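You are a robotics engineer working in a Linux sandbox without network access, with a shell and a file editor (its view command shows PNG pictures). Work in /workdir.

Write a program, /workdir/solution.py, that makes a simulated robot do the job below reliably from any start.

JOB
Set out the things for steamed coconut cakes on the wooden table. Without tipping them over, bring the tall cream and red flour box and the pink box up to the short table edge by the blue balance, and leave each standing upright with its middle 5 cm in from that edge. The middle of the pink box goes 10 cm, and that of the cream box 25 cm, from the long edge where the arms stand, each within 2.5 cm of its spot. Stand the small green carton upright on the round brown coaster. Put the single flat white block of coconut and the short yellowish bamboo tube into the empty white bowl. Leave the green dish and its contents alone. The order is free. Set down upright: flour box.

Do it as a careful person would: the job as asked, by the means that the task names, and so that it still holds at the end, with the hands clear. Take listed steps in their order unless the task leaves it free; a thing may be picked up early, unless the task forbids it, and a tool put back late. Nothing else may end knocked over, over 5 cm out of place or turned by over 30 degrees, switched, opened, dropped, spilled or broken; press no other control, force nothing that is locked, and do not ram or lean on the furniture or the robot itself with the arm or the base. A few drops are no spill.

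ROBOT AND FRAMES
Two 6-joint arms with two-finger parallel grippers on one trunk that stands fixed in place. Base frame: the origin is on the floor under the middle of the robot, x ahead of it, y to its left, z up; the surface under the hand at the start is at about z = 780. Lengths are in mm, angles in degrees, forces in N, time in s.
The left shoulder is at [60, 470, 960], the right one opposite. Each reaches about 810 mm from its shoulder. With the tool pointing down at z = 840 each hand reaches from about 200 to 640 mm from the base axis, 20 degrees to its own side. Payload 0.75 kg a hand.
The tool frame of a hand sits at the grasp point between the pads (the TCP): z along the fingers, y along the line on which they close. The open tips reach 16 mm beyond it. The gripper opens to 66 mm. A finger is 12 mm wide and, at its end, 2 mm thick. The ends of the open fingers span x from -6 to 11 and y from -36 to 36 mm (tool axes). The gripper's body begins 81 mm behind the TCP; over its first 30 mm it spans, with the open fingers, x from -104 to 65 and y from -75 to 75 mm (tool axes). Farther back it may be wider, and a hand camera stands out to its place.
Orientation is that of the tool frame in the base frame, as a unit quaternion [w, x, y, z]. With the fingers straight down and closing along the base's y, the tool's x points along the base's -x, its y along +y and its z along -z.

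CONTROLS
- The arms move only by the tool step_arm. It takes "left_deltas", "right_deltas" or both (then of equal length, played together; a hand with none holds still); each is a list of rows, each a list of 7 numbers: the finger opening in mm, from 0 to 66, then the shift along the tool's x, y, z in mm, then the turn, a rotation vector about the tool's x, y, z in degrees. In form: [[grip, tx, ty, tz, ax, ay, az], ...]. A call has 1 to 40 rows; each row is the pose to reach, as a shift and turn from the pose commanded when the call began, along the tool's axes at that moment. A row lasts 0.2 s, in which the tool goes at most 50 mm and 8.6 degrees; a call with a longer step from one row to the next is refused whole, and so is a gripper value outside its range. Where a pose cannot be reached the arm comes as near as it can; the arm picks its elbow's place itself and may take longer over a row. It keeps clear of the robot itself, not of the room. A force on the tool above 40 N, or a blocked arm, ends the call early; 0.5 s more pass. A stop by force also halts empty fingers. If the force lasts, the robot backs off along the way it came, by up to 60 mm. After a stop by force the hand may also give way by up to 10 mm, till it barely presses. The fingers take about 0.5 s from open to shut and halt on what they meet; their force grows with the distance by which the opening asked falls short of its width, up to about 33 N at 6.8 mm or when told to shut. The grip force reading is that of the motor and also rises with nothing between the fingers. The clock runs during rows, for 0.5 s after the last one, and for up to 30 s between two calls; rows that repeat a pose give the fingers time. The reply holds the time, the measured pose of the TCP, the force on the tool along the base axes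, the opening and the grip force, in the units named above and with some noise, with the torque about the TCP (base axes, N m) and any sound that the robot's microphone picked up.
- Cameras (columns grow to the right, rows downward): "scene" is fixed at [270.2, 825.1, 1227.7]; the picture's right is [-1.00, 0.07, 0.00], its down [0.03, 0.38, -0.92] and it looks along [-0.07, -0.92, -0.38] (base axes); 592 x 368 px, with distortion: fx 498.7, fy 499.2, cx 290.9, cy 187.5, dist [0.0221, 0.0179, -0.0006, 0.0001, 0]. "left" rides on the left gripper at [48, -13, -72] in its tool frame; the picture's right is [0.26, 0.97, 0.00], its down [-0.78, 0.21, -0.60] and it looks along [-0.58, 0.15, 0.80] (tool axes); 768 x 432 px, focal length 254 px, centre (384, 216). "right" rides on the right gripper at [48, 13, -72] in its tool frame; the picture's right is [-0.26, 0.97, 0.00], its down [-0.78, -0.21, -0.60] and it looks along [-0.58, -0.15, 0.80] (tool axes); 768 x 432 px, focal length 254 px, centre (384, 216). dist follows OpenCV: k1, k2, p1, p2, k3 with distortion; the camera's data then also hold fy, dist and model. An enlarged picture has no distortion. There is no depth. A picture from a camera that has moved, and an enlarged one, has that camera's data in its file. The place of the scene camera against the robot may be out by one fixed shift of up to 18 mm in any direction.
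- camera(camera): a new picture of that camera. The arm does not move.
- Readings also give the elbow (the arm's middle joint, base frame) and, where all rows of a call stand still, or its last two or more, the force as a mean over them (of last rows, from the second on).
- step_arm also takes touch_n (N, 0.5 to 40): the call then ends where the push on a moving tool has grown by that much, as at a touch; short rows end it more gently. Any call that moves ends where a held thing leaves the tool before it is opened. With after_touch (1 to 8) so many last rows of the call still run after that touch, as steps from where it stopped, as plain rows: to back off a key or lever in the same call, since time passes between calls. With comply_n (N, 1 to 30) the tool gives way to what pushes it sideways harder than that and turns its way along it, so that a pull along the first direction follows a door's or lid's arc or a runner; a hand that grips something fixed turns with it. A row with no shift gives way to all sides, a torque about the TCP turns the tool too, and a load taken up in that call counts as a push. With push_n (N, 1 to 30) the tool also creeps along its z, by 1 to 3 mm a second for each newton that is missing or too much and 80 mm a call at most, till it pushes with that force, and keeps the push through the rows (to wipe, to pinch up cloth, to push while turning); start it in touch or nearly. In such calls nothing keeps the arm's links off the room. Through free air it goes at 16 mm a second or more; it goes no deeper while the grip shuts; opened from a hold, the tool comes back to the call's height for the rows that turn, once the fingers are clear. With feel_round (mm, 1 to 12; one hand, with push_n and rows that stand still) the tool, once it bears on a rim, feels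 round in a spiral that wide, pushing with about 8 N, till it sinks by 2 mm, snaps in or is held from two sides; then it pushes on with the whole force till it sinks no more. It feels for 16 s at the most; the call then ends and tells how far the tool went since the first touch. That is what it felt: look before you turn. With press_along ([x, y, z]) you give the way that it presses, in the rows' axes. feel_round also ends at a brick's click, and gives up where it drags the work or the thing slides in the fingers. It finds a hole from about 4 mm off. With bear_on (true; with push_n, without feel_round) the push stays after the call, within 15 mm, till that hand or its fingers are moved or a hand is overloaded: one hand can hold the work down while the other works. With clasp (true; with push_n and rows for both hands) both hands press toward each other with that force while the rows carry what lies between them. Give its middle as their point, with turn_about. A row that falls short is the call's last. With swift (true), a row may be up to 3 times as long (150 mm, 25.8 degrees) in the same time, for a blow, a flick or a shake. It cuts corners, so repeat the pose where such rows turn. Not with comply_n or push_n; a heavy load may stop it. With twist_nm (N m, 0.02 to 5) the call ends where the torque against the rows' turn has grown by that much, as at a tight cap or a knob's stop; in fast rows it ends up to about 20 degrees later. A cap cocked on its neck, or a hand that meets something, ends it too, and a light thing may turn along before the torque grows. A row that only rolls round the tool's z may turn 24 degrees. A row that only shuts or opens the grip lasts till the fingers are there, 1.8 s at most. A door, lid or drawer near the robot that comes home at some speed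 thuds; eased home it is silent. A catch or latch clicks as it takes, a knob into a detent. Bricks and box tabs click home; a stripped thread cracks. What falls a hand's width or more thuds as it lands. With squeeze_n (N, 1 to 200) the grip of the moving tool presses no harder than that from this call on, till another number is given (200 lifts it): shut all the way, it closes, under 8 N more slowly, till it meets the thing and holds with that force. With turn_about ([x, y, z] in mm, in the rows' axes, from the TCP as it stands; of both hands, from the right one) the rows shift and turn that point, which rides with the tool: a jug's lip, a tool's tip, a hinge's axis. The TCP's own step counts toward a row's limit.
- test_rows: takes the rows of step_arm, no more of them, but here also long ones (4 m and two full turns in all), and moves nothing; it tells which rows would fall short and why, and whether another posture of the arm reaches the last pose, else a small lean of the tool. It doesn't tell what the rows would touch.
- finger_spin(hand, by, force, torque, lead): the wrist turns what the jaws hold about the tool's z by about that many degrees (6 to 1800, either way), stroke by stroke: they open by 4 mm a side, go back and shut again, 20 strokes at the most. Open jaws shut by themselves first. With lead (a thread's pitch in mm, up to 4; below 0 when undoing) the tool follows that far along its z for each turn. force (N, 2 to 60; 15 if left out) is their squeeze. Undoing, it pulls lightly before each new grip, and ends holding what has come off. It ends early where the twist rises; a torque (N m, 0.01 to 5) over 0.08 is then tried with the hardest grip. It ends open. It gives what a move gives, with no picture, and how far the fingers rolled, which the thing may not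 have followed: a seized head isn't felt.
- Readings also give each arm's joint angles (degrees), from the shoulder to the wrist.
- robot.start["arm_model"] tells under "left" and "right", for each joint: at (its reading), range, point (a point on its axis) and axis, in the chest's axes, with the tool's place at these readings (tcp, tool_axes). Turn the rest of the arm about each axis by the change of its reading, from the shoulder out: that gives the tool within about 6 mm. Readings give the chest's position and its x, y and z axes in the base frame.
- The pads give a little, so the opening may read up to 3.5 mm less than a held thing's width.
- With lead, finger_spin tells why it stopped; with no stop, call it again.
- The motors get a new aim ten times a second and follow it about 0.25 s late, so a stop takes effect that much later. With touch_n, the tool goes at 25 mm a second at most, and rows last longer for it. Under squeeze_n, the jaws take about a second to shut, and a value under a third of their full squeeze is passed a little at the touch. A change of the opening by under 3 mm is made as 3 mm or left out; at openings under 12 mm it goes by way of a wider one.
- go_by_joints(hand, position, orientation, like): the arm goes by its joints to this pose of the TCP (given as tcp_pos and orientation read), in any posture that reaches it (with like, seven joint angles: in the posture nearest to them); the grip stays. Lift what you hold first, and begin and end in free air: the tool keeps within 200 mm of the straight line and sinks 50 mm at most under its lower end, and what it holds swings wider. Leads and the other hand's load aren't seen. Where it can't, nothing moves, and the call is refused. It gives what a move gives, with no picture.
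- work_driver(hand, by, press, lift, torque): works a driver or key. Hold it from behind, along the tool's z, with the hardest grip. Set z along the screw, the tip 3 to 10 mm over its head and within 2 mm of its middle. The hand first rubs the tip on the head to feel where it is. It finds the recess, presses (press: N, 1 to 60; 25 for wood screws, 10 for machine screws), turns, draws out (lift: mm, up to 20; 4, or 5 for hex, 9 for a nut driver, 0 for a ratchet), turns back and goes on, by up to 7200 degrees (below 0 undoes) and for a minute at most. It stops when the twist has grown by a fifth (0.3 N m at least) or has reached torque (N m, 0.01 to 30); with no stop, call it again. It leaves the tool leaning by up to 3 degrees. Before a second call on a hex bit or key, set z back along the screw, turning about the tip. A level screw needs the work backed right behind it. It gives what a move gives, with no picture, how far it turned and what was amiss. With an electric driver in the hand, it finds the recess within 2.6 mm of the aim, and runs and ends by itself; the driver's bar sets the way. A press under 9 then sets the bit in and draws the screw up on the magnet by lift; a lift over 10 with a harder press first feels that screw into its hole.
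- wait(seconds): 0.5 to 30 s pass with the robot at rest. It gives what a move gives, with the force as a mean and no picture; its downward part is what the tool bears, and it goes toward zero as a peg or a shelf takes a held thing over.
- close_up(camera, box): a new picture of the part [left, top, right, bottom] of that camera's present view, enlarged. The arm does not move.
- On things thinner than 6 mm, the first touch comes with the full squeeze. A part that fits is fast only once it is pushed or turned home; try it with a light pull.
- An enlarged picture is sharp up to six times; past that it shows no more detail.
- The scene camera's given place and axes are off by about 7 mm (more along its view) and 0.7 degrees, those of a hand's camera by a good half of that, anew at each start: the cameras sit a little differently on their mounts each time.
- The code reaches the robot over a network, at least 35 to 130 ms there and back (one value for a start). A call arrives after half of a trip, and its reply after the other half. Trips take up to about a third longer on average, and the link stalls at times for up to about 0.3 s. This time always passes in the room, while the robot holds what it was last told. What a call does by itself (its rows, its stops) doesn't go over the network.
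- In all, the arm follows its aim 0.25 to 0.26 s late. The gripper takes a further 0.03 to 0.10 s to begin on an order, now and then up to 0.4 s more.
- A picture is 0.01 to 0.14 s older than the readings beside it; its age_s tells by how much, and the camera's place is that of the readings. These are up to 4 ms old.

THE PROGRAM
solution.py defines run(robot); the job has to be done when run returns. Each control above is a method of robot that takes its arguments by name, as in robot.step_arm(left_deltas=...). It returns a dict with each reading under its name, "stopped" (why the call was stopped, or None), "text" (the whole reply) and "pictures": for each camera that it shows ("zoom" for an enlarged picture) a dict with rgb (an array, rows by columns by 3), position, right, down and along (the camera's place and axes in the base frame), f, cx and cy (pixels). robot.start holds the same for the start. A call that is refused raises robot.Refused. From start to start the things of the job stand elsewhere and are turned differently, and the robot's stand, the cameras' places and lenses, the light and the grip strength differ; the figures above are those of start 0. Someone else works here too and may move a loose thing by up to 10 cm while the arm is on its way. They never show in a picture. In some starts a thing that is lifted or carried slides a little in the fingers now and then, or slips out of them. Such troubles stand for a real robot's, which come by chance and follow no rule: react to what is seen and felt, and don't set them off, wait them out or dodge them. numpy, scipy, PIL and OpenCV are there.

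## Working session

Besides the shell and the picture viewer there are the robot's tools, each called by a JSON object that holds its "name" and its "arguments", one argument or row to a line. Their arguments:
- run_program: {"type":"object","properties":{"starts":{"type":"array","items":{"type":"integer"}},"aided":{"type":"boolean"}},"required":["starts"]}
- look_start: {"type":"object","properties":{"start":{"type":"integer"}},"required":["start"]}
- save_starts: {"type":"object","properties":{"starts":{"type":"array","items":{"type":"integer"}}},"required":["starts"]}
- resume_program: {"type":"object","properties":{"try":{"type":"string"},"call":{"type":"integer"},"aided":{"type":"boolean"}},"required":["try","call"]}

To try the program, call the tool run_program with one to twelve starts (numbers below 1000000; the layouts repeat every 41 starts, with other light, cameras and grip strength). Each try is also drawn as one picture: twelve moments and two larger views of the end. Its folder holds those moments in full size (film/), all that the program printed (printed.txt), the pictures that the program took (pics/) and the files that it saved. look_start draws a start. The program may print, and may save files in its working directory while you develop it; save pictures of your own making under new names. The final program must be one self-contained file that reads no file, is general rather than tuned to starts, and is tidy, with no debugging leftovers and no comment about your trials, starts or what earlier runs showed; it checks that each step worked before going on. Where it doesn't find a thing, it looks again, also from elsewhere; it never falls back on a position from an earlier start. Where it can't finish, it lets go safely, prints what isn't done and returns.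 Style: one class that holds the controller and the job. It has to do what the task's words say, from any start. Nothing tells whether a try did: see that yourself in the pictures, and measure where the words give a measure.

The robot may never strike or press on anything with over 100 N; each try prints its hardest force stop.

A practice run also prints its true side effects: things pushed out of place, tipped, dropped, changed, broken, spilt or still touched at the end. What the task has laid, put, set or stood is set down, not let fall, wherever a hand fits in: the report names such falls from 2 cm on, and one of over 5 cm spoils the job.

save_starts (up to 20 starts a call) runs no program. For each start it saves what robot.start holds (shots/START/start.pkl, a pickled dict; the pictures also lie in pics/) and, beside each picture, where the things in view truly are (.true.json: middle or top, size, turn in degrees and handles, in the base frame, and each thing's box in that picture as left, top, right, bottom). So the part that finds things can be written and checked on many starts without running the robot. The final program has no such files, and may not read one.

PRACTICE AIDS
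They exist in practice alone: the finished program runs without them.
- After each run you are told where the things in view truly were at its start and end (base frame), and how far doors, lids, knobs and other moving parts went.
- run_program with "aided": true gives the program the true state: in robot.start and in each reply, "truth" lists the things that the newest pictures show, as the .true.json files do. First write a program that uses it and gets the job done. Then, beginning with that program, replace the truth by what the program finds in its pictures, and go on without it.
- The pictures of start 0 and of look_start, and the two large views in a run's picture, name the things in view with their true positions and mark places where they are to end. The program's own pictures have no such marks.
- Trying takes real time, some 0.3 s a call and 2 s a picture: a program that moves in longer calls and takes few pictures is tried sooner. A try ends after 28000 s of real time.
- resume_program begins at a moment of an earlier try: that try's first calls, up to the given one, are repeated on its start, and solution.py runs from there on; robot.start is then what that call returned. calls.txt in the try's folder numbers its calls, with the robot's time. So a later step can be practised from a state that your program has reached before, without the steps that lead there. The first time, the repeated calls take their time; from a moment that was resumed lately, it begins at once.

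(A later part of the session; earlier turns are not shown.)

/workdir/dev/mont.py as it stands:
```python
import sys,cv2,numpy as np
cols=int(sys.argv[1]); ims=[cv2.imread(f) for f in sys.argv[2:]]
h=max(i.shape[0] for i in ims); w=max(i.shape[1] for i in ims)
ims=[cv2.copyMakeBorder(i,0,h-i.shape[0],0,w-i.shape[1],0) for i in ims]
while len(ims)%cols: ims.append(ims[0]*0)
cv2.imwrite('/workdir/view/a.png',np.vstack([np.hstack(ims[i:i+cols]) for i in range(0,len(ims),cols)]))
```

{"name": "run_program", "arguments": {
  "starts": [0,1,3,6,8,9,11,14,18,22,25,26]
}}

```text
start 0: the program ran to its end; ended at 42 s after 40 calls; force stops 0; side effects: none; picture: runs/007_start0/film.png
truly, at the start (base frame, mm): jelly powder box middle [407.0, -155.0, 845.0], turned 0.0 degrees; rice flour box middle [555.0, -237.0, 870.0], turned 0.0 degrees; coconut milk carton middle [408.0, -66.0, 835.0], turned 10.0 degrees; coaster middle [284.0, -122.0, 783.0], turned -76.0 degrees; coconut piece middle [245.0, 268.0, 788.0], turned -164.0 degrees; egg bowl middle [369.0, 85.0, 816.0], turned 78.0 degrees; bamboo tube middle [230.0, -26.0, 815.0], turned 12.0 degrees; balance weight plate middle [510.0, -500.0, 861.0], turned to 0.0 degrees (shut 0.0, open 12.0); dumpling middle [390.0, 356.0, 799.0], turned 0.0 degrees; dumpling middle [323.0, 382.0, 801.0], turned -13.0 degrees; tempeh slice middle [610.0, 170.0, 791.0], turned 0.0 degrees; tempeh slice middle [610.0, 206.0, 791.0], turned 0.0 degrees; tempeh dish middle [610.0, 206.0, 795.0], turned 0.0 degrees
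truly, at the end (base frame, mm): jelly powder box middle [407.0, -155.0, 845.0], turned 0.0 degrees; wooden table top [625.0, 400.0, 780.0], turned 0.0 degrees; rice flour box middle [555.0, -237.0, 870.0], turned 0.0 degrees; coconut milk carton middle [408.0, -66.0, 835.0], turned 10.0 degrees; coaster middle [284.0, -122.0, 783.0], turned -76.0 degrees; coconut piece middle [245.0, 268.0, 788.0], turned -164.0 degrees; egg bowl middle [369.0, 85.0, 816.0], turned 78.0 degrees; bamboo tube middle [230.0, -26.0, 815.0], turned 12.0 degrees; dumpling middle [323.0, 382.0, 801.0], turned -13.0 degrees; dumpling middle [324.0, 450.0, 801.0], turned 85.0 degrees; balance weight plate middle [510.0, -500.0, 861.0], turned to 0.0 degrees (shut 0.0, open 12.0); dumpling tray middle [370.0, 416.0, 796.0], turned 0.0 degrees; dumpling middle [390.0, 356.0, 799.0], turned 0.0 degrees; dumpling middle [387.0, 466.0, 799.0], turned -28.0 degrees; dumpling middle [428.0, 416.0, 801.0], turned -22.0 degrees; balance beam middle [620.0, -500.0, 832.0], turned to -0.0 degrees (shut 0.0, open 7.0)
truly, parts that move: balance weight plate turns from 0 (shut) to 12 (open) degrees: 0 at the start, 0 to 0 on the way, 0 at the end; balance beam turns from 0 (shut) to 7 (open) degrees: -0 at the start, -0 to -0 on the way, -0 at the end

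start 1: the program ran to its end; ended at 38 s after 40 calls; force stops 0; side effects: none; picture: runs/007_start1/film.png
truly, at the start (base frame, mm): jelly powder box middle [279.0, -420.0, 845.0], turned 0.0 degrees; wooden table top [625.0, 300.0, 780.0], turned 0.0 degrees; rice flour box middle [472.0, -383.0, 870.0], turned 0.0 degrees; coconut milk carton middle [500.0, -269.0, 835.0], turned -165.0 degrees; coaster middle [354.0, -267.0, 783.0], turned -162.0 degrees; coconut piece middle [248.0, -23.0, 788.0], turned 159.0 degrees; egg bowl middle [391.0, -103.0, 816.0], turned 104.0 degrees; bamboo tube middle [251.0, -85.0, 815.0], turned -2.0 degrees; dumpling middle [387.0, 286.0, 799.0], turned -28.0 degrees; bread slice middle [370.0, 630.0, 787.0]; balance weight plate middle [510.0, -600.0, 861.0], turned to 0.0 degrees (shut 0.0, open 12.0); dumpling middle [324.0, 270.0, 801.0], turned 85.0 degrees; dumpling middle [428.0, 236.0, 801.0], turned -22.0 degrees; dumpling tray middle [370.0, 236.0, 796.0], turned 0.0 degrees; coffee bean bowl middle [630.0, 580.0, 811.0], turned 0.0 degrees; dumpling middle [323.0, 202.0, 801.0], turned -13.0 degrees
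truly, at the end (base frame, mm): jelly powder box middle [279.0, -420.0, 845.0], turned 0.0 degrees; wooden table top [625.0, 300.0, 780.0], turned 0.0 degrees; rice flour box middle [472.0, -383.0, 870.0], turned 0.0 degrees; coconut milk carton middle [500.0, -269.0, 835.0], turned -165.0 degrees; coaster middle [354.0, -267.0, 783.0], turned -162.0 degrees; coconut piece middle [248.0, -23.0, 788.0], turned 159.0 degrees; egg bowl middle [391.0, -103.0, 816.0], turned 104.0 degrees; bamboo tube middle [251.0, -85.0, 815.0], turned -2.0 degrees; dumpling middle [324.0, 270.0, 801.0], turned 85.0 degrees; dumpling middle [387.0, 286.0, 799.0], turned -28.0 degrees; dumpling middle [323.0, 202.0, 801.0], turned -13.0 degrees; dumpling tray middle [370.0, 236.0, 796.0], turned 0.0 degrees; dumpling middle [428.0, 236.0, 801.0], turned -22.0 degrees; dumpling middle [390.0, 176.0, 799.0], turned 0.0 degrees; bread slice middle [370.0, 630.0, 787.0]; balance weight plate middle [510.0, -600.0, 861.0], turned to 0.0 degrees (shut 0.0, open 12.0)
truly, parts that move: balance weight plate turns from 0 (shut) to 12 (open) degrees: 0 at the start, 0 to 0 on the way, 0 at the end

start 3: the program ran to its end; ended at 41 s after 40 calls; force stops 0; side effects: none; picture: runs/007_start3/film.png
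truly, at the start (base frame, mm): jelly powder box middle [380.0, -328.0, 845.0], turned 0.0 degrees; rice flour box middle [537.0, -164.0, 870.0], turned 0.0 degrees; coconut milk carton middle [631.0, -87.0, 835.0], turned 174.0 degrees; coaster middle [326.0, -126.0, 783.0], turned 85.0 degrees; coconut piece middle [284.0, 225.0, 788.0], turned 61.0 degrees; egg bowl middle [465.0, 70.0, 816.0], turned 90.0 degrees; bamboo tube middle [281.0, 130.0, 815.0], turned 14.0 degrees; balance weight plate middle [560.0, -500.0, 861.0], turned to 0.0 degrees (shut 0.0, open 12.0); balance beam middle [670.0, -500.0, 832.0], turned to -0.0 degrees (shut 0.0, open 7.0); market balance middle [670.0, -500.0, 802.0], turned 0.0 degrees; dumpling middle [440.0, 352.0, 799.0], turned 0.0 degrees; dumpling middle [373.0, 378.0, 801.0], turned -13.0 degrees; balance goods pan middle [780.0, -500.0, 885.0], turned to 0.0 degrees (shut 0.0, open 12.0); tempeh slice middle [660.0, 166.0, 791.0], turned 0.0 degrees; tempeh slice middle [660.0, 202.0, 791.0], turned 0.0 degrees; tempeh dish middle [660.0, 202.0, 795.0], turned 0.0 degrees
truly, at the end (base frame, mm): jelly powder box middle [380.0, -328.0, 845.0], turned 0.0 degrees; wooden table top [675.0, 400.0, 780.0], turned 0.0 degrees; rice flour box middle [537.0, -164.0, 870.0], turned 0.0 degrees; coconut milk carton middle [631.0, -87.0, 835.0], turned 174.0 degrees; coaster middle [326.0, -126.0, 783.0], turned 85.0 degrees; coconut piece middle [284.0, 225.0, 788.0], turned 61.0 degrees; egg bowl middle [465.0, 70.0, 816.0], turned 90.0 degrees; bamboo tube middle [281.0, 130.0, 815.0], turned 14.0 degrees; dumpling middle [373.0, 378.0, 801.0], turned -13.0 degrees; dumpling middle [374.0, 446.0, 801.0], turned 85.0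 degrees; dumpling tray middle [420.0, 412.0, 796.0], turned 0.0 degrees; dumpling middle [440.0, 352.0, 799.0], turned 0.0 degrees; dumpling middle [437.0, 462.0, 799.0], turned -28.0 degrees; dumpling middle [478.0, 412.0, 801.0], turned -22.0 degrees; balance weight plate middle [560.0, -500.0, 861.0], turned to 0.0 degrees (shut 0.0, open 12.0)
truly, parts that move: balance weight plate turns from 0 (shut) to 12 (open) degrees: 0 at the start, 0 to 0 on the way, 0 at the end; balance beam turns from 0 (shut) to 7 (open) degrees: -0 at the start, -0 to -0 on the way, -0 at the end; balance goods pan turns from 0 (shut) to 12 (open) degrees: 0 at the start, 0 to 0 on the way, 0 at the end

start 6: the program ran to its end; ended at 41 s after 40 calls; force stops 0; side effects: none; picture: runs/007_start6/film.png
truly, at the start (base frame, mm): jelly powder box middle [330.0, -147.0, 845.0], turned 0.0 degrees; rice flour box middle [490.0, -323.0, 870.0], turned 0.0 degrees; coconut milk carton middle [523.0, -246.0, 835.0], turned -53.0 degrees; coaster middle [476.0, -129.0, 783.0], turned 156.0 degrees; coconut piece middle [271.0, 204.0, 788.0], turned -158.0 degrees; egg bowl middle [425.0, 28.0, 816.0], turned -84.0 degrees; bamboo tube middle [231.0, 136.0, 815.0], turned -79.0 degrees; dumpling middle [390.0, 316.0, 799.0], turned 0.0 degrees; balance weight plate middle [510.0, -550.0, 861.0], turned to 0.0 degrees (shut 0.0, open 12.0); dumpling middle [323.0, 342.0, 801.0], turned -13.0 degrees; tempeh slice middle [610.0, 130.0, 791.0], turned 0.0 degrees
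truly, at the end (base frame, mm): jelly powder box middle [330.0, -147.0, 845.0], turned 0.0 degrees; wooden table top [625.0, 350.0, 780.0], turned 0.0 degrees; rice flour box middle [490.0, -323.0, 870.0], turned 0.0 degrees; coconut milk carton middle [523.0, -246.0, 835.0], turned -53.0 degrees; coaster middle [476.0, -129.0, 783.0], turned 156.0 degrees; coconut piece middle [271.0, 204.0, 788.0], turned -158.0 degrees; egg bowl middle [425.0, 28.0, 816.0], turned -84.0 degrees; bamboo tube middle [231.0, 136.0, 815.0], turned -79.0 degrees; balance weight plate middle [510.0, -550.0, 861.0], turned to 0.0 degrees (shut 0.0, open 12.0); dumpling middle [324.0, 410.0, 801.0], turned 85.0 degrees; dumpling middle [323.0, 342.0, 801.0], turned -13.0 degrees; dumpling middle [387.0, 426.0, 799.0], turned -28.0 degrees; dumpling tray middle [370.0, 376.0, 796.0], turned 0.0 degrees; dumpling middle [390.0, 316.0, 799.0], turned 0.0 degrees; dumpling middle [428.0, 376.0, 801.0], turned -22.0 degrees; balance beam middle [620.0, -550.0, 832.0], turned to -0.0 degrees (shut 0.0, open 7.0)
truly, parts that move: balance weight plate turns from 0 (shut) to 12 (open) degrees: 0 at the start, 0 to 0 on the way, 0 at the end; balance beam turns from 0 (shut) to 7 (open) degrees: -0 at the start, -0 to -0 on the way, -0 at the end

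start 8: the program ran to its end; ended at 38 s after 40 calls; force stops 0; side effects: none; picture: runs/007_start8/film.png
truly, at the start (base frame, mm): jelly powder box middle [405.0, -362.0, 845.0], turned 0.0 degrees; wooden table top [625.0, 300.0, 780.0], turned 0.0 degrees; rice flour box middle [555.0, -374.0, 870.0], turned 0.0 degrees; coconut milk carton middle [577.0, -306.0, 835.0], turned -26.0 degrees; coaster middle [370.0, -275.0, 783.0], turned 0.0 degrees; coconut piece middle [323.0, 83.0, 788.0], turned 7.0 degrees; egg bowl middle [397.0, -123.0, 816.0], turned -81.0 degrees; bamboo tube middle [226.0, -31.0, 815.0], turned -135.0 degrees; dumpling middle [387.0, 285.0, 799.0], turned -28.0 degrees; bread slice middle [370.0, 630.0, 787.0]; dumpling middle [324.0, 269.0, 801.0], turned 85.0 degrees; balance weight plate middle [510.0, -600.0, 861.0], turned to 0.0 degrees (shut 0.0, open 12.0); dumpling middle [428.0, 235.0, 801.0], turned -22.0 degrees; dumpling tray middle [370.0, 235.0, 796.0], turned 0.0 degrees; coffee bean bowl middle [630.0, 580.0, 811.0], turned 0.0 degrees; dumpling middle [323.0, 201.0, 801.0], turned -13.0 degrees
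truly, at the end (base frame, mm): jelly powder box middle [405.0, -362.0, 845.0], turned 0.0 degrees; wooden table top [625.0, 300.0, 780.0], turned 0.0 degrees; rice flour box middle [555.0, -374.0, 870.0], turned 0.0 degrees; coconut milk carton middle [577.0, -306.0, 835.0], turned -26.0 degrees; coaster middle [370.0, -275.0, 783.0], turned 0.0 degrees; coconut piece middle [323.0, 83.0, 788.0], turned 7.0 degrees; egg bowl middle [397.0, -123.0, 816.0], turned -81.0 degrees; bamboo tube middle [226.0, -31.0, 815.0], turned -135.0 degrees; dumpling middle [324.0, 269.0, 801.0], turned 85.0 degrees; dumpling middle [387.0, 285.0, 799.0], turned -28.0 degrees; dumpling middle [323.0, 201.0, 801.0], turned -13.0 degrees; dumpling tray middle [370.0, 235.0, 796.0], turned 0.0 degrees; dumpling middle [428.0, 235.0, 801.0], turned -22.0 degrees; dumpling middle [390.0, 175.0, 799.0], turned 0.0 degrees; bread slice middle [370.0, 630.0, 787.0]; balance weight plate middle [510.0, -600.0, 861.0], turned to 0.0 degrees (shut 0.0, open 12.0)
truly, parts that move: balance weight plate turns from 0 (shut) to 12 (open) degrees: 0 at the start, 0 to 0 on the way, 0 at the end

start 9: the program ran to its end; ended at 42 s after 40 calls; force stops 0; side effects: none; picture: runs/007_start9/film.png
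truly, at the start (base frame, mm): jelly powder box middle [251.0, -427.0, 845.0], turned 0.0 degrees; rice flour box middle [441.0, -358.0, 870.0], turned 0.0 degrees; coconut milk carton middle [511.0, -168.0, 835.0], turned 84.0 degrees; coaster middle [355.0, -206.0, 783.0], turned 161.0 degrees; coconut piece middle [289.0, 60.0, 788.0], turned 5.0 degrees; egg bowl middle [440.0, -38.0, 816.0], turned 0.0 degrees; bamboo tube middle [320.0, -24.0, 815.0], turned -129.0 degrees; dumpling middle [390.0, 232.0, 799.0], turned 0.0 degrees; dumpling middle [323.0, 258.0, 801.0], turned -13.0 degrees; balance weight plate middle [510.0, -600.0, 861.0], turned to 0.0 degrees (shut 0.0, open 12.0); dumpling tray middle [370.0, 292.0, 796.0], turned 0.0 degrees; tempeh slice middle [610.0, 46.0, 791.0], turned 0.0 degrees; dumpling middle [428.0, 292.0, 801.0], turned -22.0 degrees; tempeh slice middle [610.0, 82.0, 791.0], turned 0.0 degrees; dumpling middle [324.0, 326.0, 801.0], turned 85.0 degrees; tempeh dish middle [610.0, 82.0, 795.0], turned 0.0 degrees
truly, at the end (base frame, mm): jelly powder box middle [251.0, -427.0, 845.0], turned 0.0 degrees; wooden table top [625.0, 300.0, 780.0], turned 0.0 degrees; rice flour box middle [441.0, -358.0, 870.0], turned 0.0 degrees; coconut milk carton middle [511.0, -168.0, 835.0], turned 84.0 degrees; coaster middle [355.0, -206.0, 783.0], turned 161.0 degrees; coconut piece middle [289.0, 60.0, 788.0], turned 5.0 degrees; egg bowl middle [440.0, -38.0, 816.0], turned 0.0 degrees; bamboo tube middle [320.0, -24.0, 815.0], turned -129.0 degrees; dumpling middle [324.0, 326.0, 801.0], turned 85.0 degrees; dumpling middle [387.0, 342.0, 799.0], turned -28.0 degrees; dumpling middle [323.0, 258.0, 801.0], turned -13.0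 degrees; dumpling tray middle [370.0, 292.0, 796.0], turned 0.0 degrees; balance weight plate middle [510.0, -600.0, 861.0], turned to 0.0 degrees (shut 0.0, open 12.0); dumpling middle [390.0, 232.0, 799.0], turned 0.0 degrees; dumpling middle [428.0, 292.0, 801.0], turned -22.0 degrees; bread slice middle [370.0, 630.0, 787.0]
truly, parts that move: balance weight plate turns from 0 (shut) to 12 (open) degrees: 0 at the start, 0 to 0 on the way, 0 at the end

start 11: the program ran to its end; ended at 40 s after 40 calls; force stops 0; side effects: none; picture: runs/007_start11/film.png
truly, at the start (base frame, mm): jelly powder box middle [379.0, -295.0, 845.0], turned 0.0 degrees; wooden table top [625.0, 300.0, 780.0], turned 0.0 degrees; rice flour box middle [523.0, -357.0, 870.0], turned 0.0 degrees; coconut milk carton middle [545.0, -189.0, 835.0], turned -132.0 degrees; coaster middle [350.0, -151.0, 783.0], turned 12.0 degrees; coconut piece middle [343.0, 146.0, 788.0], turned -2.0 degrees; egg bowl middle [519.0, 50.0, 816.0], turned 0.0 degrees; bamboo tube middle [401.0, -6.0, 815.0], turned 117.0 degrees; dumpling middle [402.0, 346.0, 801.0], turned -13.0 degrees
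truly, at the end (base frame, mm): jelly powder box middle [379.0, -295.0, 845.0], turned 0.0 degrees; wooden table top [625.0, 300.0, 780.0], turned 0.0 degrees; rice flour box middle [523.0, -357.0, 870.0], turned 0.0 degrees; coconut milk carton middle [545.0, -189.0, 835.0], turned -132.0 degrees; coaster middle [350.0, -151.0, 783.0], turned 12.0 degrees; coconut piece middle [343.0, 146.0, 788.0], turned -2.0 degrees; egg bowl middle [519.0, 50.0, 816.0], turned 0.0 degrees; bamboo tube middle [401.0, -6.0, 815.0], turned 117.0 degrees; dumpling middle [403.0, 414.0, 801.0], turned 85.0 degrees; dumpling middle [402.0, 346.0, 801.0], turned -13.0 degrees; dumpling tray middle [449.0, 380.0, 796.0], turned 0.0 degrees; dumpling middle [466.0, 430.0, 799.0], turned -28.0 degrees; dumpling middle [469.0, 320.0, 799.0], turned 0.0 degrees; bread slice middle [370.0, 630.0, 787.0]; dumpling middle [507.0, 380.0, 801.0], turned -22.0 degrees; balance weight plate middle [510.0, -600.0, 861.0], turned to 0.0 degrees (shut 0.0, open 12.0)
truly, parts that move: balance weight plate turns from 0 (shut) to 12 (open) degrees: 0 at the start, 0 to 0 on the way, 0 at the end

start 14: the program ran to its end; ended at 42 s after 40 calls; force stops 0; side effects: none; picture: runs/007_start14/film.png
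truly, at the start (base frame, mm): jelly powder box middle [376.0, -349.0, 845.0], turned 0.0 degrees; wooden table top [675.0, 300.0, 780.0], turned 0.0 degrees; rice flour box middle [524.0, -291.0, 870.0], turned 0.0 degrees; coconut milk carton middle [570.0, -135.0, 835.0], turned -45.0 degrees; coaster middle [433.0, -143.0, 783.0], turned 156.0 degrees; coconut piece middle [480.0, 140.0, 788.0], turned -79.0 degrees; egg bowl middle [490.0, 14.0, 816.0], turned 0.0 degrees; bamboo tube middle [317.0, 124.0, 815.0], turned 107.0 degrees; dumpling middle [440.0, 284.0, 799.0], turned 0.0 degrees; dumpling middle [373.0, 310.0, 801.0], turned -13.0 degrees; dumpling tray middle [420.0, 344.0, 796.0], turned 0.0 degrees; dumpling middle [374.0, 378.0, 801.0], turned 85.0 degrees; tempeh slice middle [660.0, 98.0, 791.0], turned 0.0 degrees
truly, at the end (base frame, mm): jelly powder box middle [376.0, -349.0, 845.0], turned 0.0 degrees; wooden table top [675.0, 300.0, 780.0], turned 0.0 degrees; rice flour box middle [524.0, -291.0, 870.0], turned 0.0 degrees; coconut milk carton middle [570.0, -135.0, 835.0], turned -45.0 degrees; coaster middle [433.0, -143.0, 783.0], turned 156.0 degrees; coconut piece middle [480.0, 140.0, 788.0], turned -79.0 degrees; egg bowl middle [490.0, 14.0, 816.0], turned 0.0 degrees; bamboo tube middle [317.0, 124.0, 815.0], turned 107.0 degrees; balance weight plate middle [560.0, -600.0, 861.0], turned to 0.0 degrees (shut 0.0, open 12.0); dumpling middle [374.0, 378.0, 801.0], turned 85.0 degrees; dumpling middle [373.0, 310.0, 801.0], turned -13.0 degrees; dumpling middle [437.0, 394.0, 799.0], turned -28.0 degrees; dumpling tray middle [420.0, 344.0, 796.0], turned 0.0 degrees; dumpling middle [440.0, 284.0, 799.0], turned 0.0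 degrees; dumpling middle [478.0, 344.0, 801.0], turned -22.0 degrees; bread slice middle [420.0, 630.0, 787.0]
truly, parts that move: balance weight plate turns from 0 (shut) to 12 (open) degrees: 0 at the start, 0 to 0 on the way, 0 at the end

start 18: the program ran to its end; ended at 40 s after 40 calls; force stops 0; side effects: none; picture: runs/007_start18/film.png
truly, at the start (base frame, mm): jelly powder box middle [389.0, -276.0, 845.0], turned 0.0 degrees; wooden table top [625.0, 400.0, 780.0], turned 0.0 degrees; rice flour box middle [489.0, -115.0, 870.0], turned 0.0 degrees; coconut milk carton middle [603.0, 66.0, 835.0], turned -69.0 degrees; coaster middle [276.0, -57.0, 783.0], turned 81.0 degrees; coconut piece middle [272.0, 248.0, 788.0], turned -60.0 degrees; egg bowl middle [427.0, 200.0, 816.0], turned -166.0 degrees; bamboo tube middle [239.0, 159.0, 815.0], turned 32.0 degrees; dumpling middle [425.0, 420.0, 799.0], turned 0.0 degrees; tempeh slice middle [645.0, 234.0, 791.0], turned 0.0 degrees; dumpling middle [358.0, 446.0, 801.0], turned -13.0 degrees; tempeh slice middle [645.0, 270.0, 791.0], turned 0.0 degrees; tempeh dish middle [645.0, 270.0, 795.0], turned 0.0 degrees; balance weight plate middle [510.0, -500.0, 861.0], turned to 0.0 degrees (shut 0.0, open 12.0); tempeh slice middle [645.0, 306.0, 791.0], turned 0.0 degrees
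truly, at the end (base frame, mm): jelly powder box middle [389.0, -276.0, 845.0], turned 0.0 degrees; wooden table top [625.0, 400.0, 780.0], turned 0.0 degrees; rice flour box middle [489.0, -115.0, 870.0], turned 0.0 degrees; coconut milk carton middle [603.0, 66.0, 835.0], turned -69.0 degrees; coaster middle [276.0, -57.0, 783.0], turned 81.0 degrees; coconut piece middle [272.0, 248.0, 788.0], turned -60.0 degrees; egg bowl middle [427.0, 200.0, 816.0], turned -166.0 degrees; bamboo tube middle [239.0, 159.0, 815.0], turned 32.0 degrees; balance weight plate middle [510.0, -500.0, 861.0], turned to 0.0 degrees (shut 0.0, open 12.0); balance beam middle [620.0, -500.0, 832.0], turned to -0.0 degrees (shut 0.0, open 7.0); dumpling middle [358.0, 446.0, 801.0], turned -13.0 degrees; dumpling middle [359.0, 514.0, 801.0], turned 85.0 degrees; market balance middle [620.0, -500.0, 802.0], turned 0.0 degrees; dumpling middle [425.0, 420.0, 799.0], turned 0.0 degrees; dumpling tray middle [405.0, 480.0, 796.0], turned 0.0 degrees; dumpling middle [422.0, 530.0, 799.0], turned -28.0 degrees
truly, parts that move: balance weight plate turns from 0 (shut) to 12 (open) degrees: 0 at the start, 0 to 0 on the way, 0 at the end; balance beam turns from 0 (shut) to 7 (open) degrees: -0 at the start, -0 to -0 on the way, -0 at the end

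start 22: the program ran to its end; ended at 43 s after 40 calls; force stops 0; side effects: none; picture: runs/007_start22/film.png
truly, at the start (base frame, mm): jelly powder box middle [487.0, -181.0, 845.0], turned 0.0 degrees; rice flour box middle [562.0, -100.0, 870.0], turned 0.0 degrees; coconut milk carton middle [545.0, -29.0, 835.0], turned -150.0 degrees; coaster middle [312.0, -73.0, 783.0], turned 178.0 degrees; coconut piece middle [332.0, 244.0, 788.0], turned 55.0 degrees; egg bowl middle [490.0, 132.0, 816.0], turned 0.0 degrees; bamboo tube middle [402.0, 4.0, 815.0], turned -24.0 degrees; dumpling middle [440.0, 402.0, 799.0], turned 0.0 degrees; tempeh slice middle [660.0, 216.0, 791.0], turned 0.0 degrees; dumpling middle [373.0, 428.0, 801.0], turned -13.0 degrees; tempeh slice middle [660.0, 252.0, 791.0], turned 0.0 degrees; tempeh dish middle [660.0, 252.0, 795.0], turned 0.0 degrees
truly, at the end (base frame, mm): jelly powder box middle [487.0, -181.0, 845.0], turned 0.0 degrees; wooden table top [675.0, 350.0, 780.0], turned 0.0 degrees; rice flour box middle [562.0, -100.0, 870.0], turned 0.0 degrees; coconut milk carton middle [545.0, -29.0, 835.0], turned -150.0 degrees; coaster middle [312.0, -73.0, 783.0], turned 178.0 degrees; coconut piece middle [332.0, 244.0, 788.0], turned 55.0 degrees; egg bowl middle [490.0, 132.0, 816.0], turned 0.0 degrees; bamboo tube middle [402.0, 4.0, 815.0], turned -24.0 degrees; dumpling middle [373.0, 428.0, 801.0], turned -13.0 degrees; dumpling middle [374.0, 496.0, 801.0], turned 85.0 degrees; dumpling middle [440.0, 402.0, 799.0], turned 0.0 degrees; dumpling tray middle [420.0, 462.0, 796.0], turned 0.0 degrees; dumpling middle [437.0, 512.0, 799.0], turned -28.0 degrees; dumpling middle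 [478.0, 462.0, 801.0], turned -22.0 degrees
truly, parts that move: balance weight plate turns from 0 (shut) to 12 (open) degrees: 0 at the start, 0 to 0 on the way, 0 at the end

start 25: the program ran to its end; ended at 44 s after 40 calls; force stops 0; side effects: none; picture: runs/007_start25/film.png
truly, at the start (base frame, mm): jelly powder box middle [449.0, -136.0, 845.0], turned 0.0 degrees; rice flour box middle [575.0, -267.0, 870.0], turned 0.0 degrees; coconut milk carton middle [634.0, 135.0, 835.0], turned -87.0 degrees; coaster middle [525.0, 37.0, 783.0], turned -87.0 degrees; coconut piece middle [522.0, 335.0, 788.0], turned -82.0 degrees; egg bowl middle [511.0, 200.0, 816.0], turned 0.0 degrees; bamboo tube middle [315.0, 169.0, 815.0], turned 60.0 degrees; balance weight plate middle [510.0, -450.0, 861.0], turned to 0.0 degrees (shut 0.0, open 12.0); dumpling middle [461.0, 470.0, 799.0], turned 0.0 degrees
truly, at the end (base frame, mm): jelly powder box middle [449.0, -136.0, 845.0], turned 0.0 degrees; wooden table top [625.0, 450.0, 780.0], turned 0.0 degrees; rice flour box middle [575.0, -267.0, 870.0], turned 0.0 degrees; coconut milk carton middle [634.0, 135.0, 835.0], turned -87.0 degrees; coaster middle [525.0, 37.0, 783.0], turned -87.0 degrees; coconut piece middle [522.0, 335.0, 788.0], turned -82.0 degrees; egg bowl middle [511.0, 200.0, 816.0], turned 0.0 degrees; bamboo tube middle [315.0, 169.0, 815.0], turned 60.0 degrees; balance weight plate middle [510.0, -450.0, 861.0], turned to 0.0 degrees (shut 0.0, open 12.0); dumpling middle [394.0, 496.0, 801.0], turned -13.0 degrees; dumpling middle [395.0, 564.0, 801.0], turned 85.0 degrees; dumpling middle [461.0, 470.0, 799.0], turned 0.0 degrees; dumpling tray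 middle [441.0, 530.0, 796.0], turned 0.0 degrees; balance beam middle [620.0, -450.0, 832.0], turned to -0.0 degrees (shut 0.0, open 7.0); dumpling middle [458.0, 580.0, 799.0], turned -28.0 degrees; dumpling middle [499.0, 530.0, 801.0], turned -22.0 degrees
truly, parts that move: balance weight plate turns from 0 (shut) to 12 (open) degrees: 0 at the start, 0 to 0 on the way, 0 at the end; balance beam turns from 0 (shut) to 7 (open) degrees: -0 at the start, -0 to -0 on the way, -0 at the end; balance goods pan turns from 0 (shut) to 12 (open) degrees: 0 at the start, 0 to 0 on the way, 0 at the end

start 26: the program ran to its end; ended at 40 s after 40 calls; force stops 0; side effects: none; picture: runs/007_start26/film.png
truly, at the start (base frame, mm): jelly powder box middle [275.0, -429.0, 845.0], turned 0.0 degrees; wooden table top [625.0, 300.0, 780.0], turned 0.0 degrees; rice flour box middle [425.0, -416.0, 870.0], turned 0.0 degrees; coconut milk carton middle [429.0, -278.0, 835.0], turned -167.0 degrees; coaster middle [248.0, -215.0, 783.0], turned 143.0 degrees; coconut piece middle [434.0, -3.0, 788.0], turned -35.0 degrees; egg bowl middle [464.0, -141.0, 816.0], turned 0.0 degrees; bamboo tube middle [353.0, -19.0, 815.0], turned 5.0 degrees; dumpling middle [390.0, 185.0, 799.0], turned 0.0 degrees; dumpling middle [323.0, 211.0, 801.0], turned -13.0 degrees; balance weight plate middle [510.0, -600.0, 861.0], turned to 0.0 degrees (shut 0.0, open 12.0); dumpling tray middle [370.0, 245.0, 796.0], turned 0.0 degrees; dumpling middle [324.0, 279.0, 801.0], turned 85.0 degrees; dumpling middle [387.0, 295.0, 799.0], turned -28.0 degrees; tempeh slice middle [610.0, -1.0, 791.0], turned 0.0 degrees; tempeh slice middle [610.0, 35.0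, 791.0], turned 0.0 degrees
truly, at the end (base frame, mm): jelly powder box middle [275.0, -429.0, 845.0], turned 0.0 degrees; wooden table top [625.0, 300.0, 780.0], turned 0.0 degrees; rice flour box middle [425.0, -416.0, 870.0], turned 0.0 degrees; coconut milk carton middle [429.0, -278.0, 835.0], turned -167.0 degrees; coaster middle [248.0, -215.0, 783.0], turned 143.0 degrees; coconut piece middle [434.0, -3.0, 788.0], turned -35.0 degrees; egg bowl middle [464.0, -141.0, 816.0], turned 0.0 degrees; bamboo tube middle [353.0, -19.0, 815.0], turned 5.0 degrees; balance weight plate middle [510.0, -600.0, 861.0], turned to 0.0 degrees (shut 0.0, open 12.0); dumpling middle [324.0, 279.0, 801.0], turned 85.0 degrees; dumpling middle [387.0, 295.0, 799.0], turned -28.0 degrees; dumpling middle [323.0, 211.0, 801.0], turned -13.0 degrees; dumpling tray middle [370.0, 245.0, 796.0], turned 0.0 degrees; balance beam middle [620.0, -600.0, 832.0], turned to -0.0 degrees (shut 0.0, open 7.0); dumpling middle [390.0, 185.0, 799.0], turned 0.0 degrees; bread slice middle [370.0, 630.0, 787.0]
truly, parts that move: balance weight plate turns from 0 (shut) to 12 (open) degrees: 0 at the start, 0 to 0 on the way, 0 at the end; balance beam turns from 0 (shut) to 7 (open) degrees: -0 at the start, -0 to -0 on the way, -0 at the end
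```

```bash
cd /workdir; cp solution.py dev/probe7.py; python3 - <<'E'
import sys,pickle,glob; sys.path.insert(0,'.')
from solution import *
np.set_printoptions(precision=2,suppress=True,linewidth=200)
E=[];Q=[]
for d in sorted(glob.glob('runs/007_*')):
    s,L=pickle.load(open(d+'/log.pkl','rb')); M=[e[2] for e in L if e[0]=='move']
    E.append([m.err for m in M]); Q.append([m.q-m.Q[-1] for m in M])
    if d.endswith('t3'):
        for m in M[-12:]: print('dq',m.Q[-1]-m.q0,'got',m.q-m.q0,'lead',m.C[-1]-m.q,'err',m.err)
    W=[(L[i][2]-L[i-1][2].q) for i in range(len(L)) if L[i][0]=='wait']
print('settle after wait',np.abs(W).mean(0))
E=np.array(E); Q=np.array(Q)
for i in range(E.shape[1]): print(i,'mean',E[:,i].mean(0).round(1),'sd',E[:,i].std(0).round(1),'q rms',np.sqrt((Q[:,i]**2).mean(0)))
E
cd runs/007_start22/pics; python3 ../../../dev/mont.py 2 $(ls 0*_left.png | sed -n 2,5p) $(ls 0*_right.png | sed -n 2,5p)
```

```text
dq [-14.07 -25.67  38.97  -0.63 -13.01   4.43] got [-14.29 -26.68  39.2   -0.3  -13.49   4.38] lead [-0.23 -0.51  0.24  0.08 -0.12  0.08] err [-0.8  -0.67  4.2  -0.07  0.7 ]
dq [ 0.22  1.01 -0.23 -0.34  0.48  0.06] got [ 0.25  0.83  0.24 -0.52  0.69  0.16] lead [-0.09  1.27 -0.67  0.22  0.42  0.03] err [-1.7  -2.17 -1.9  -0.11 -0.24]
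dq [-0.03  0.18 -0.47  0.18 -0.22 -0.11] got [-0.11  0.41 -0.8   0.21 -0.11 -0.07] lead [-0.03  1.04 -0.89  0.29 -0.03 -0.11] err [ 1.1   0.53  0.7  -0.14 -0.02]
dq [ 0.08  0.22  3.79 -0.39 -3.9   0.97] got [ 0.21  0.25  3.94 -0.49 -4.48  1.6 ] lead [-0.1   1.02 -0.04  0.29  0.13 -0.34] err [ 0.7   1.43 -0.5  -0.31  0.34]
dq [-0.13 -0.02 -0.15  0.1   0.58 -0.63] got [-0.12  0.19  0.04  0.24  1.21 -1.  ] lead [-0.22  0.74 -0.55  0.21  0.31 -0.47] err [-2.2  -1.57 -2.9   0.2  -0.83]
dq [-0.01  0.99  4.6  -0.85 -6.43  2.02] got [ 0.08  1.06  3.99 -1.17 -6.57  2.57] lead [-0.22  0.74  0.37  0.47 -0.35 -0.52] err [ 2.8   2.03  3.6  -0.31  0.7 ]
dq [  8.58  17.83 -28.65   5.26  12.65 -10.  ] got [  8.81  17.78 -28.43   5.23  12.64 -10.29] lead [-0.25  0.79 -0.84  0.8   0.46 -0.73] err [-1.58  0.43 -0.9   0.5  -0.1 ]
dq [-0.23  0.05 -0.21  0.03  0.02  0.28] got [-0.25  0.29 -0.54  0.45  0.32 -0.02] lead [-0.41  0.55 -0.51  0.38  0.15 -0.15] err [-0.58  1.13 -0.2   0.19 -0.42]
dq [ 0.02 -0.24  0.33 -0.42 -0.31  0.3 ] got [ 0.04 -0.08  0.06 -0.9  -0.26  0.68] lead [-0.41 -0.38  0.42  0.62 -0.39 -0.31] err [ 1.82 -0.07  0.7  -0.32  0.34]
dq [-0.02  0.18  3.69  0.28 -3.76  0.3 ] got [-0.14 -0.02  4.31  0.47 -4.43  0.4 ] lead [-0.31  0.38  0.13  0.58 -0.03 -0.41] err [-0.28 -0.47 -1.9  -0.12  0.07]
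dq [ 0.12  0.2  -0.62 -0.2   0.67 -0.1 ] got [ 0.16  0.15 -0.79 -0.16  1.14  0.05] lead [-0.25  0.64 -0.7   0.42  0.3  -0.65] err [-0.88 -0.57  1.   -0.18 -0.22]
dq [-0.04  1.02  4.8  -0.45 -5.98  0.93] got [-0.07  1.04  4.57 -0.23 -6.    0.28] lead [-0.25  0.62  0.53  0.11 -0.48  0.1 ] err [0.32 1.13 1.1  0.55 0.06]
settle after wait [0.15 0.1  0.14 0.18 0.15 0.09]
0 mean [-0.6 -0.2 -0.6  0.1  0.1] sd [1.2 1.3 0.6 0.2 0.2] q rms [0.41 0.39 0.35 0.31 0.28 0.41]
1 mean [-1.3  1.9  0.4 -0.1 -0. ] sd [1.  1.7 1.3 0.1 0.2] q rms [0.78 0.65 0.51 0.61 0.17 0.72]
2 mean [-0.2 -2.7 -0.4 -0.1  0. ] sd [0.9 2.8 1.2 0.2 0.2] q rms [0.59 0.43 0.36 0.25 0.3  0.53]
3 mean [-0.7  1.2 -0.8  0.2  0.2] sd [1.8 1.4 2.7 0.3 0.3] q rms [0.44 0.48 0.92 0.69 0.58 0.57]
4 mean [ 1.6 -0.4 -5.3  0.1 -0.5] sd [1.4 1.4 2.  0.2 0.2] q rms [0.21 0.68 1.07 0.2  0.63 0.31]
5 mean [-3.1 -0.2  3.8 -0.4  0.7] sd [1.8 1.8 1.5 0.2 0.3] q rms [0.88 1.12 0.33 0.85 0.23 1.08]
6 mean [-1.4 -1.  -0.2 -0.  -0.2] sd [1.2 0.8 1.5 0.2 0.3] q rms [0.38 0.39 0.3  0.17 0.26 0.32]
7 mean [ 1.1  2.4  0.6 -0.2 -0.1] sd [1.5 1.1 2.2 0.2 0.4] q rms [0.34 0.6  0.52 0.23 0.25 0.53]
8 mean [-0.2 -1.8 -1.5 -0.  -0. ] sd [1.6 1.6 1.5 0.2 0.1] q rms [0.44 0.25 0.56 0.7  0.48 0.31]
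9 mean [ 1.1  1.  -4.   0.2 -0.6] sd [1.1 1.5 1.  0.2 0.2] q rms [0.23 0.61 0.38 0.33 0.24 0.42]
10 mean [-1.5 -0.2  2.8 -0.3  0.5] sd [1.7 0.9 1.8 0.2 0.3] q rms [0.3  0.74 0.6  0.48 0.42 0.44]
11 mean [-0.8 -1.6 -0.6 -0.1 -0.2] sd [0.9 0.9 1.1 0.2 0.3] q rms [0.2  0.34 0.34 0.17 0.29 0.32]
12 mean [ 0.9  0.5 -0.1  0.1 -0. ] sd [1.1 0.9 1.6 0.1 0.2] q rms [0.16 0.23 0.39 0.2  0.31 0.21]
13 mean [ 0.8  1.   0.3 -0.1  0.3] sd [0.9 0.5 1.1 0.2 0.2] q rms [0.17 0.1  0.13 0.12 0.42 0.27]
14 mean [-0.7  0.  -1.2 -0.  -0.2] sd [0.6 0.8 0.9 0.2 0.3] q rms [0.15 0.13 0.18 0.16 0.29 0.31]
15 mean [ 0.6  0.1  1.7 -0.   0.2] sd [0.9 1.2 1.  0.3 0.2] q rms [0.22 0.27 0.32 0.24 0.19 0.3 ]
16 mean [-1.   0.  -1.  -0.  -0.2] sd [1.4 1.6 1.  0.3 0.3] q rms [0.24 0.23 0.34 0.41 0.38 0.32]
17 mean [ 0.3  0.3  1.1 -0.   0. ] sd [1.2 1.2 1.3 0.2 0.3] q rms [0.24 0.26 0.39 0.17 0.34 0.32]
18 mean [ 0.5  0.2 -1.6  0.1 -0. ] sd [1.2 0.6 1.8 0.2 0.3] q rms [0.15 0.24 0.39 0.25 0.4  0.18]
19 mean [-0.   0.2  0.3 -0.   0.1] sd [0.9 0.7 2.1 0.1 0.3] q rms [0.13 0.19 0.31 0.15 0.31 0.17]
20 mean [-0.5 -0.1 -1.1 -0.  -0.1] sd [0.6 0.8 1.  0.2 0.2] q rms [0.19 0.11 0.2  0.17 0.25 0.32]
21 mean [ 0.7 -0.1  2.1  0.1  0.2] sd [0.9 0.8 1.5 0.3 0.2] q rms [0.13 0.3  0.33 0.17 0.24 0.33]
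```

View /workdir/view/a.png

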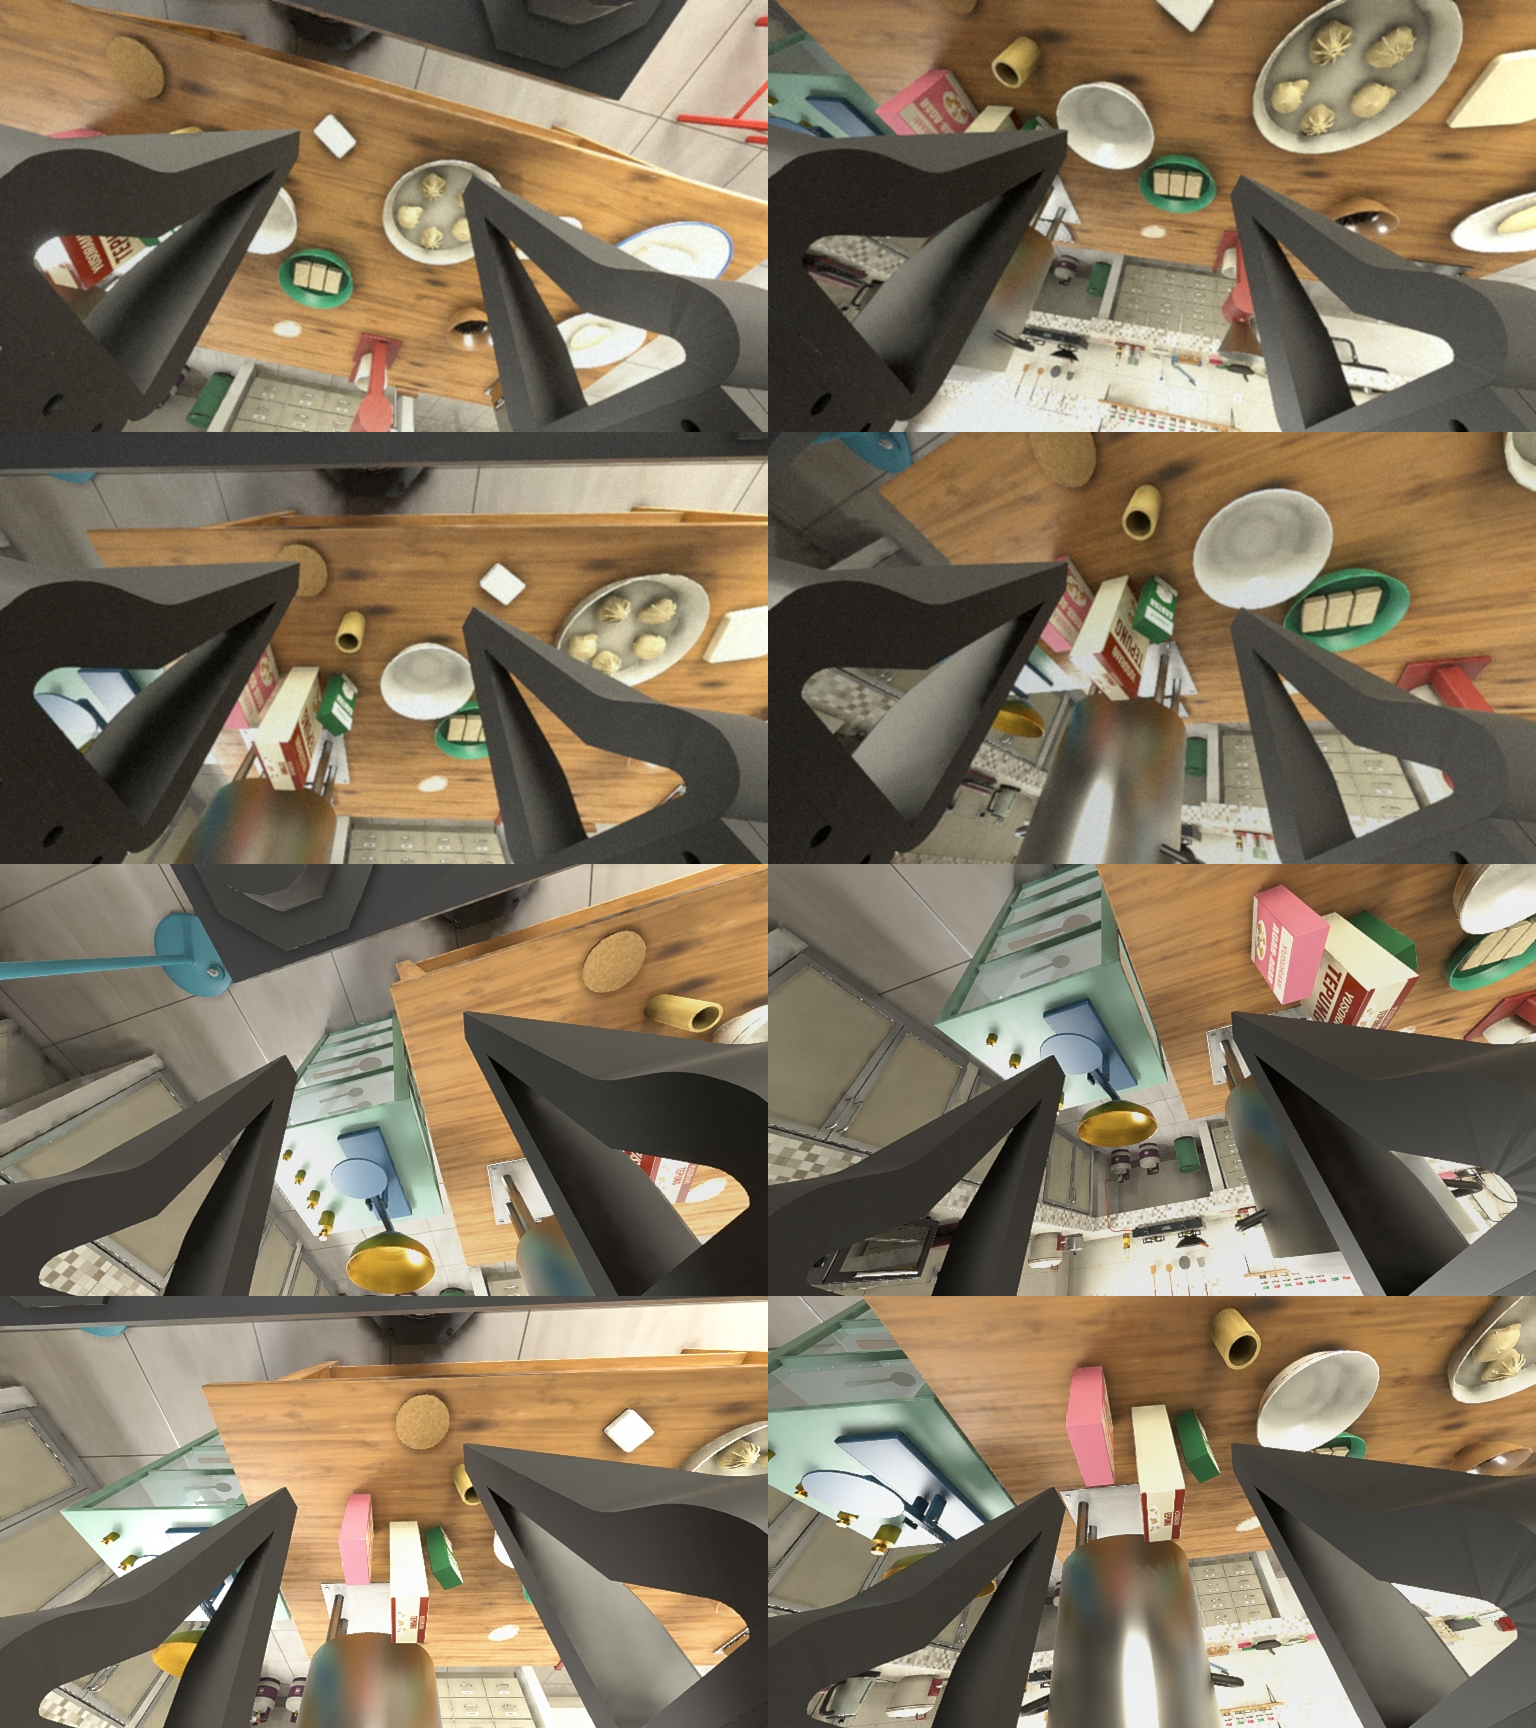

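```bash
cd /workdir; ls runs/007_start3/pics | grep png | tr '\n' ' '; sed -i "s|cv2.imread(f'{d}/pics/{i+1:03d}_{e\[1\]}.png')|cv2.imread(sorted(glob.glob(d+'/pics/*.png'))[3+len(views)])|" dev/t_survey.py; python3 dev/t_survey.py 22 3 2>&1 | tail -12
```

```text
000_left.png 000_right.png 000_scene.png 005_left.png 008_left.png 012_left.png 015_left.png 019_left.png 022_right.png 026_right.png 029_right.png 033_right.png The above exception was the direct cause of the following exception:

Traceback (most recent call last):
  File "/workdir/dev/t_survey.py", line 30, in <module>
    Pool(2).map(f,[int(a) for a in sys.argv[1:]],1)
    ~~~~~~~~~~~^^^^^^^^^^^^^^^^^^^^^^^^^^^^^^^^^^^^
KeyError: 'table'
```

```bash
cd /workdir; cat > /tmp/d.py <<'E'
import sys; sys.path.insert(0,'dev')
import t_survey as t
from h import *
S=t.S
def find(self,views,name,low,high):
    p,R=self.search(views,name,low,high); self.enter(name,p,R); print(p,[np.round(self.agreement([v],name),2) for v in views]); self.adjust(views,(3,1.5,.8)); print(self.where(name)[0],self.agreement(views,name),self.state[:24],[a.mount[0] for a in self.arms],[a.wood*10 for a in self.arms])
    ims=[overlay(S,self,v) for v in views]; cv2.imwrite('view/a.png',np.vstack([np.hstack([ims[i],ims[j]]) for i,j in((2,5),)]+[np.hstack([np.dstack([(views[i].gaps.min(0)==0)*255,views[i].colours['wood']*90,views[i].colours['yellow']*200]).astype(np.uint8) for i in(2,5)])])); sys.exit()
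S.CakeTable.find=find
t.one(22)
E
python3 /tmp/d.py
```

```text
[ 247. -400.  780.] [array([0.3, 0.3]), array([0.3, 0. ]), array([0.5, 0.5]), array([0.4, 0.3]), array([0.3, 0.3]), array([0.9, 0.9]), array([0.4, 0.8]), array([0.7, 0.7]), array([0.3, 0.8])]
[ 243.4 -402.4  780. ] (np.float64(3.880124472325266), np.float64(0.6039230161129387)) [ 0.2  0.6  0.3 -1.7 -0.5  0.2  2.8  1.5 -2.   0.2  0.5  0.  -0.1 -0.3 -0.1  1.1  0.3  1.9 -2.  -1.2  0.8 -0.2 -0.   0.2] [array([ 43.9, -12.4, -73.1]), array([ 46.8,  15.5, -67.2])] [array([ 2.7, -4.6], dtype=float32), array([ 2.8, -4.4], dtype=float32)]
```

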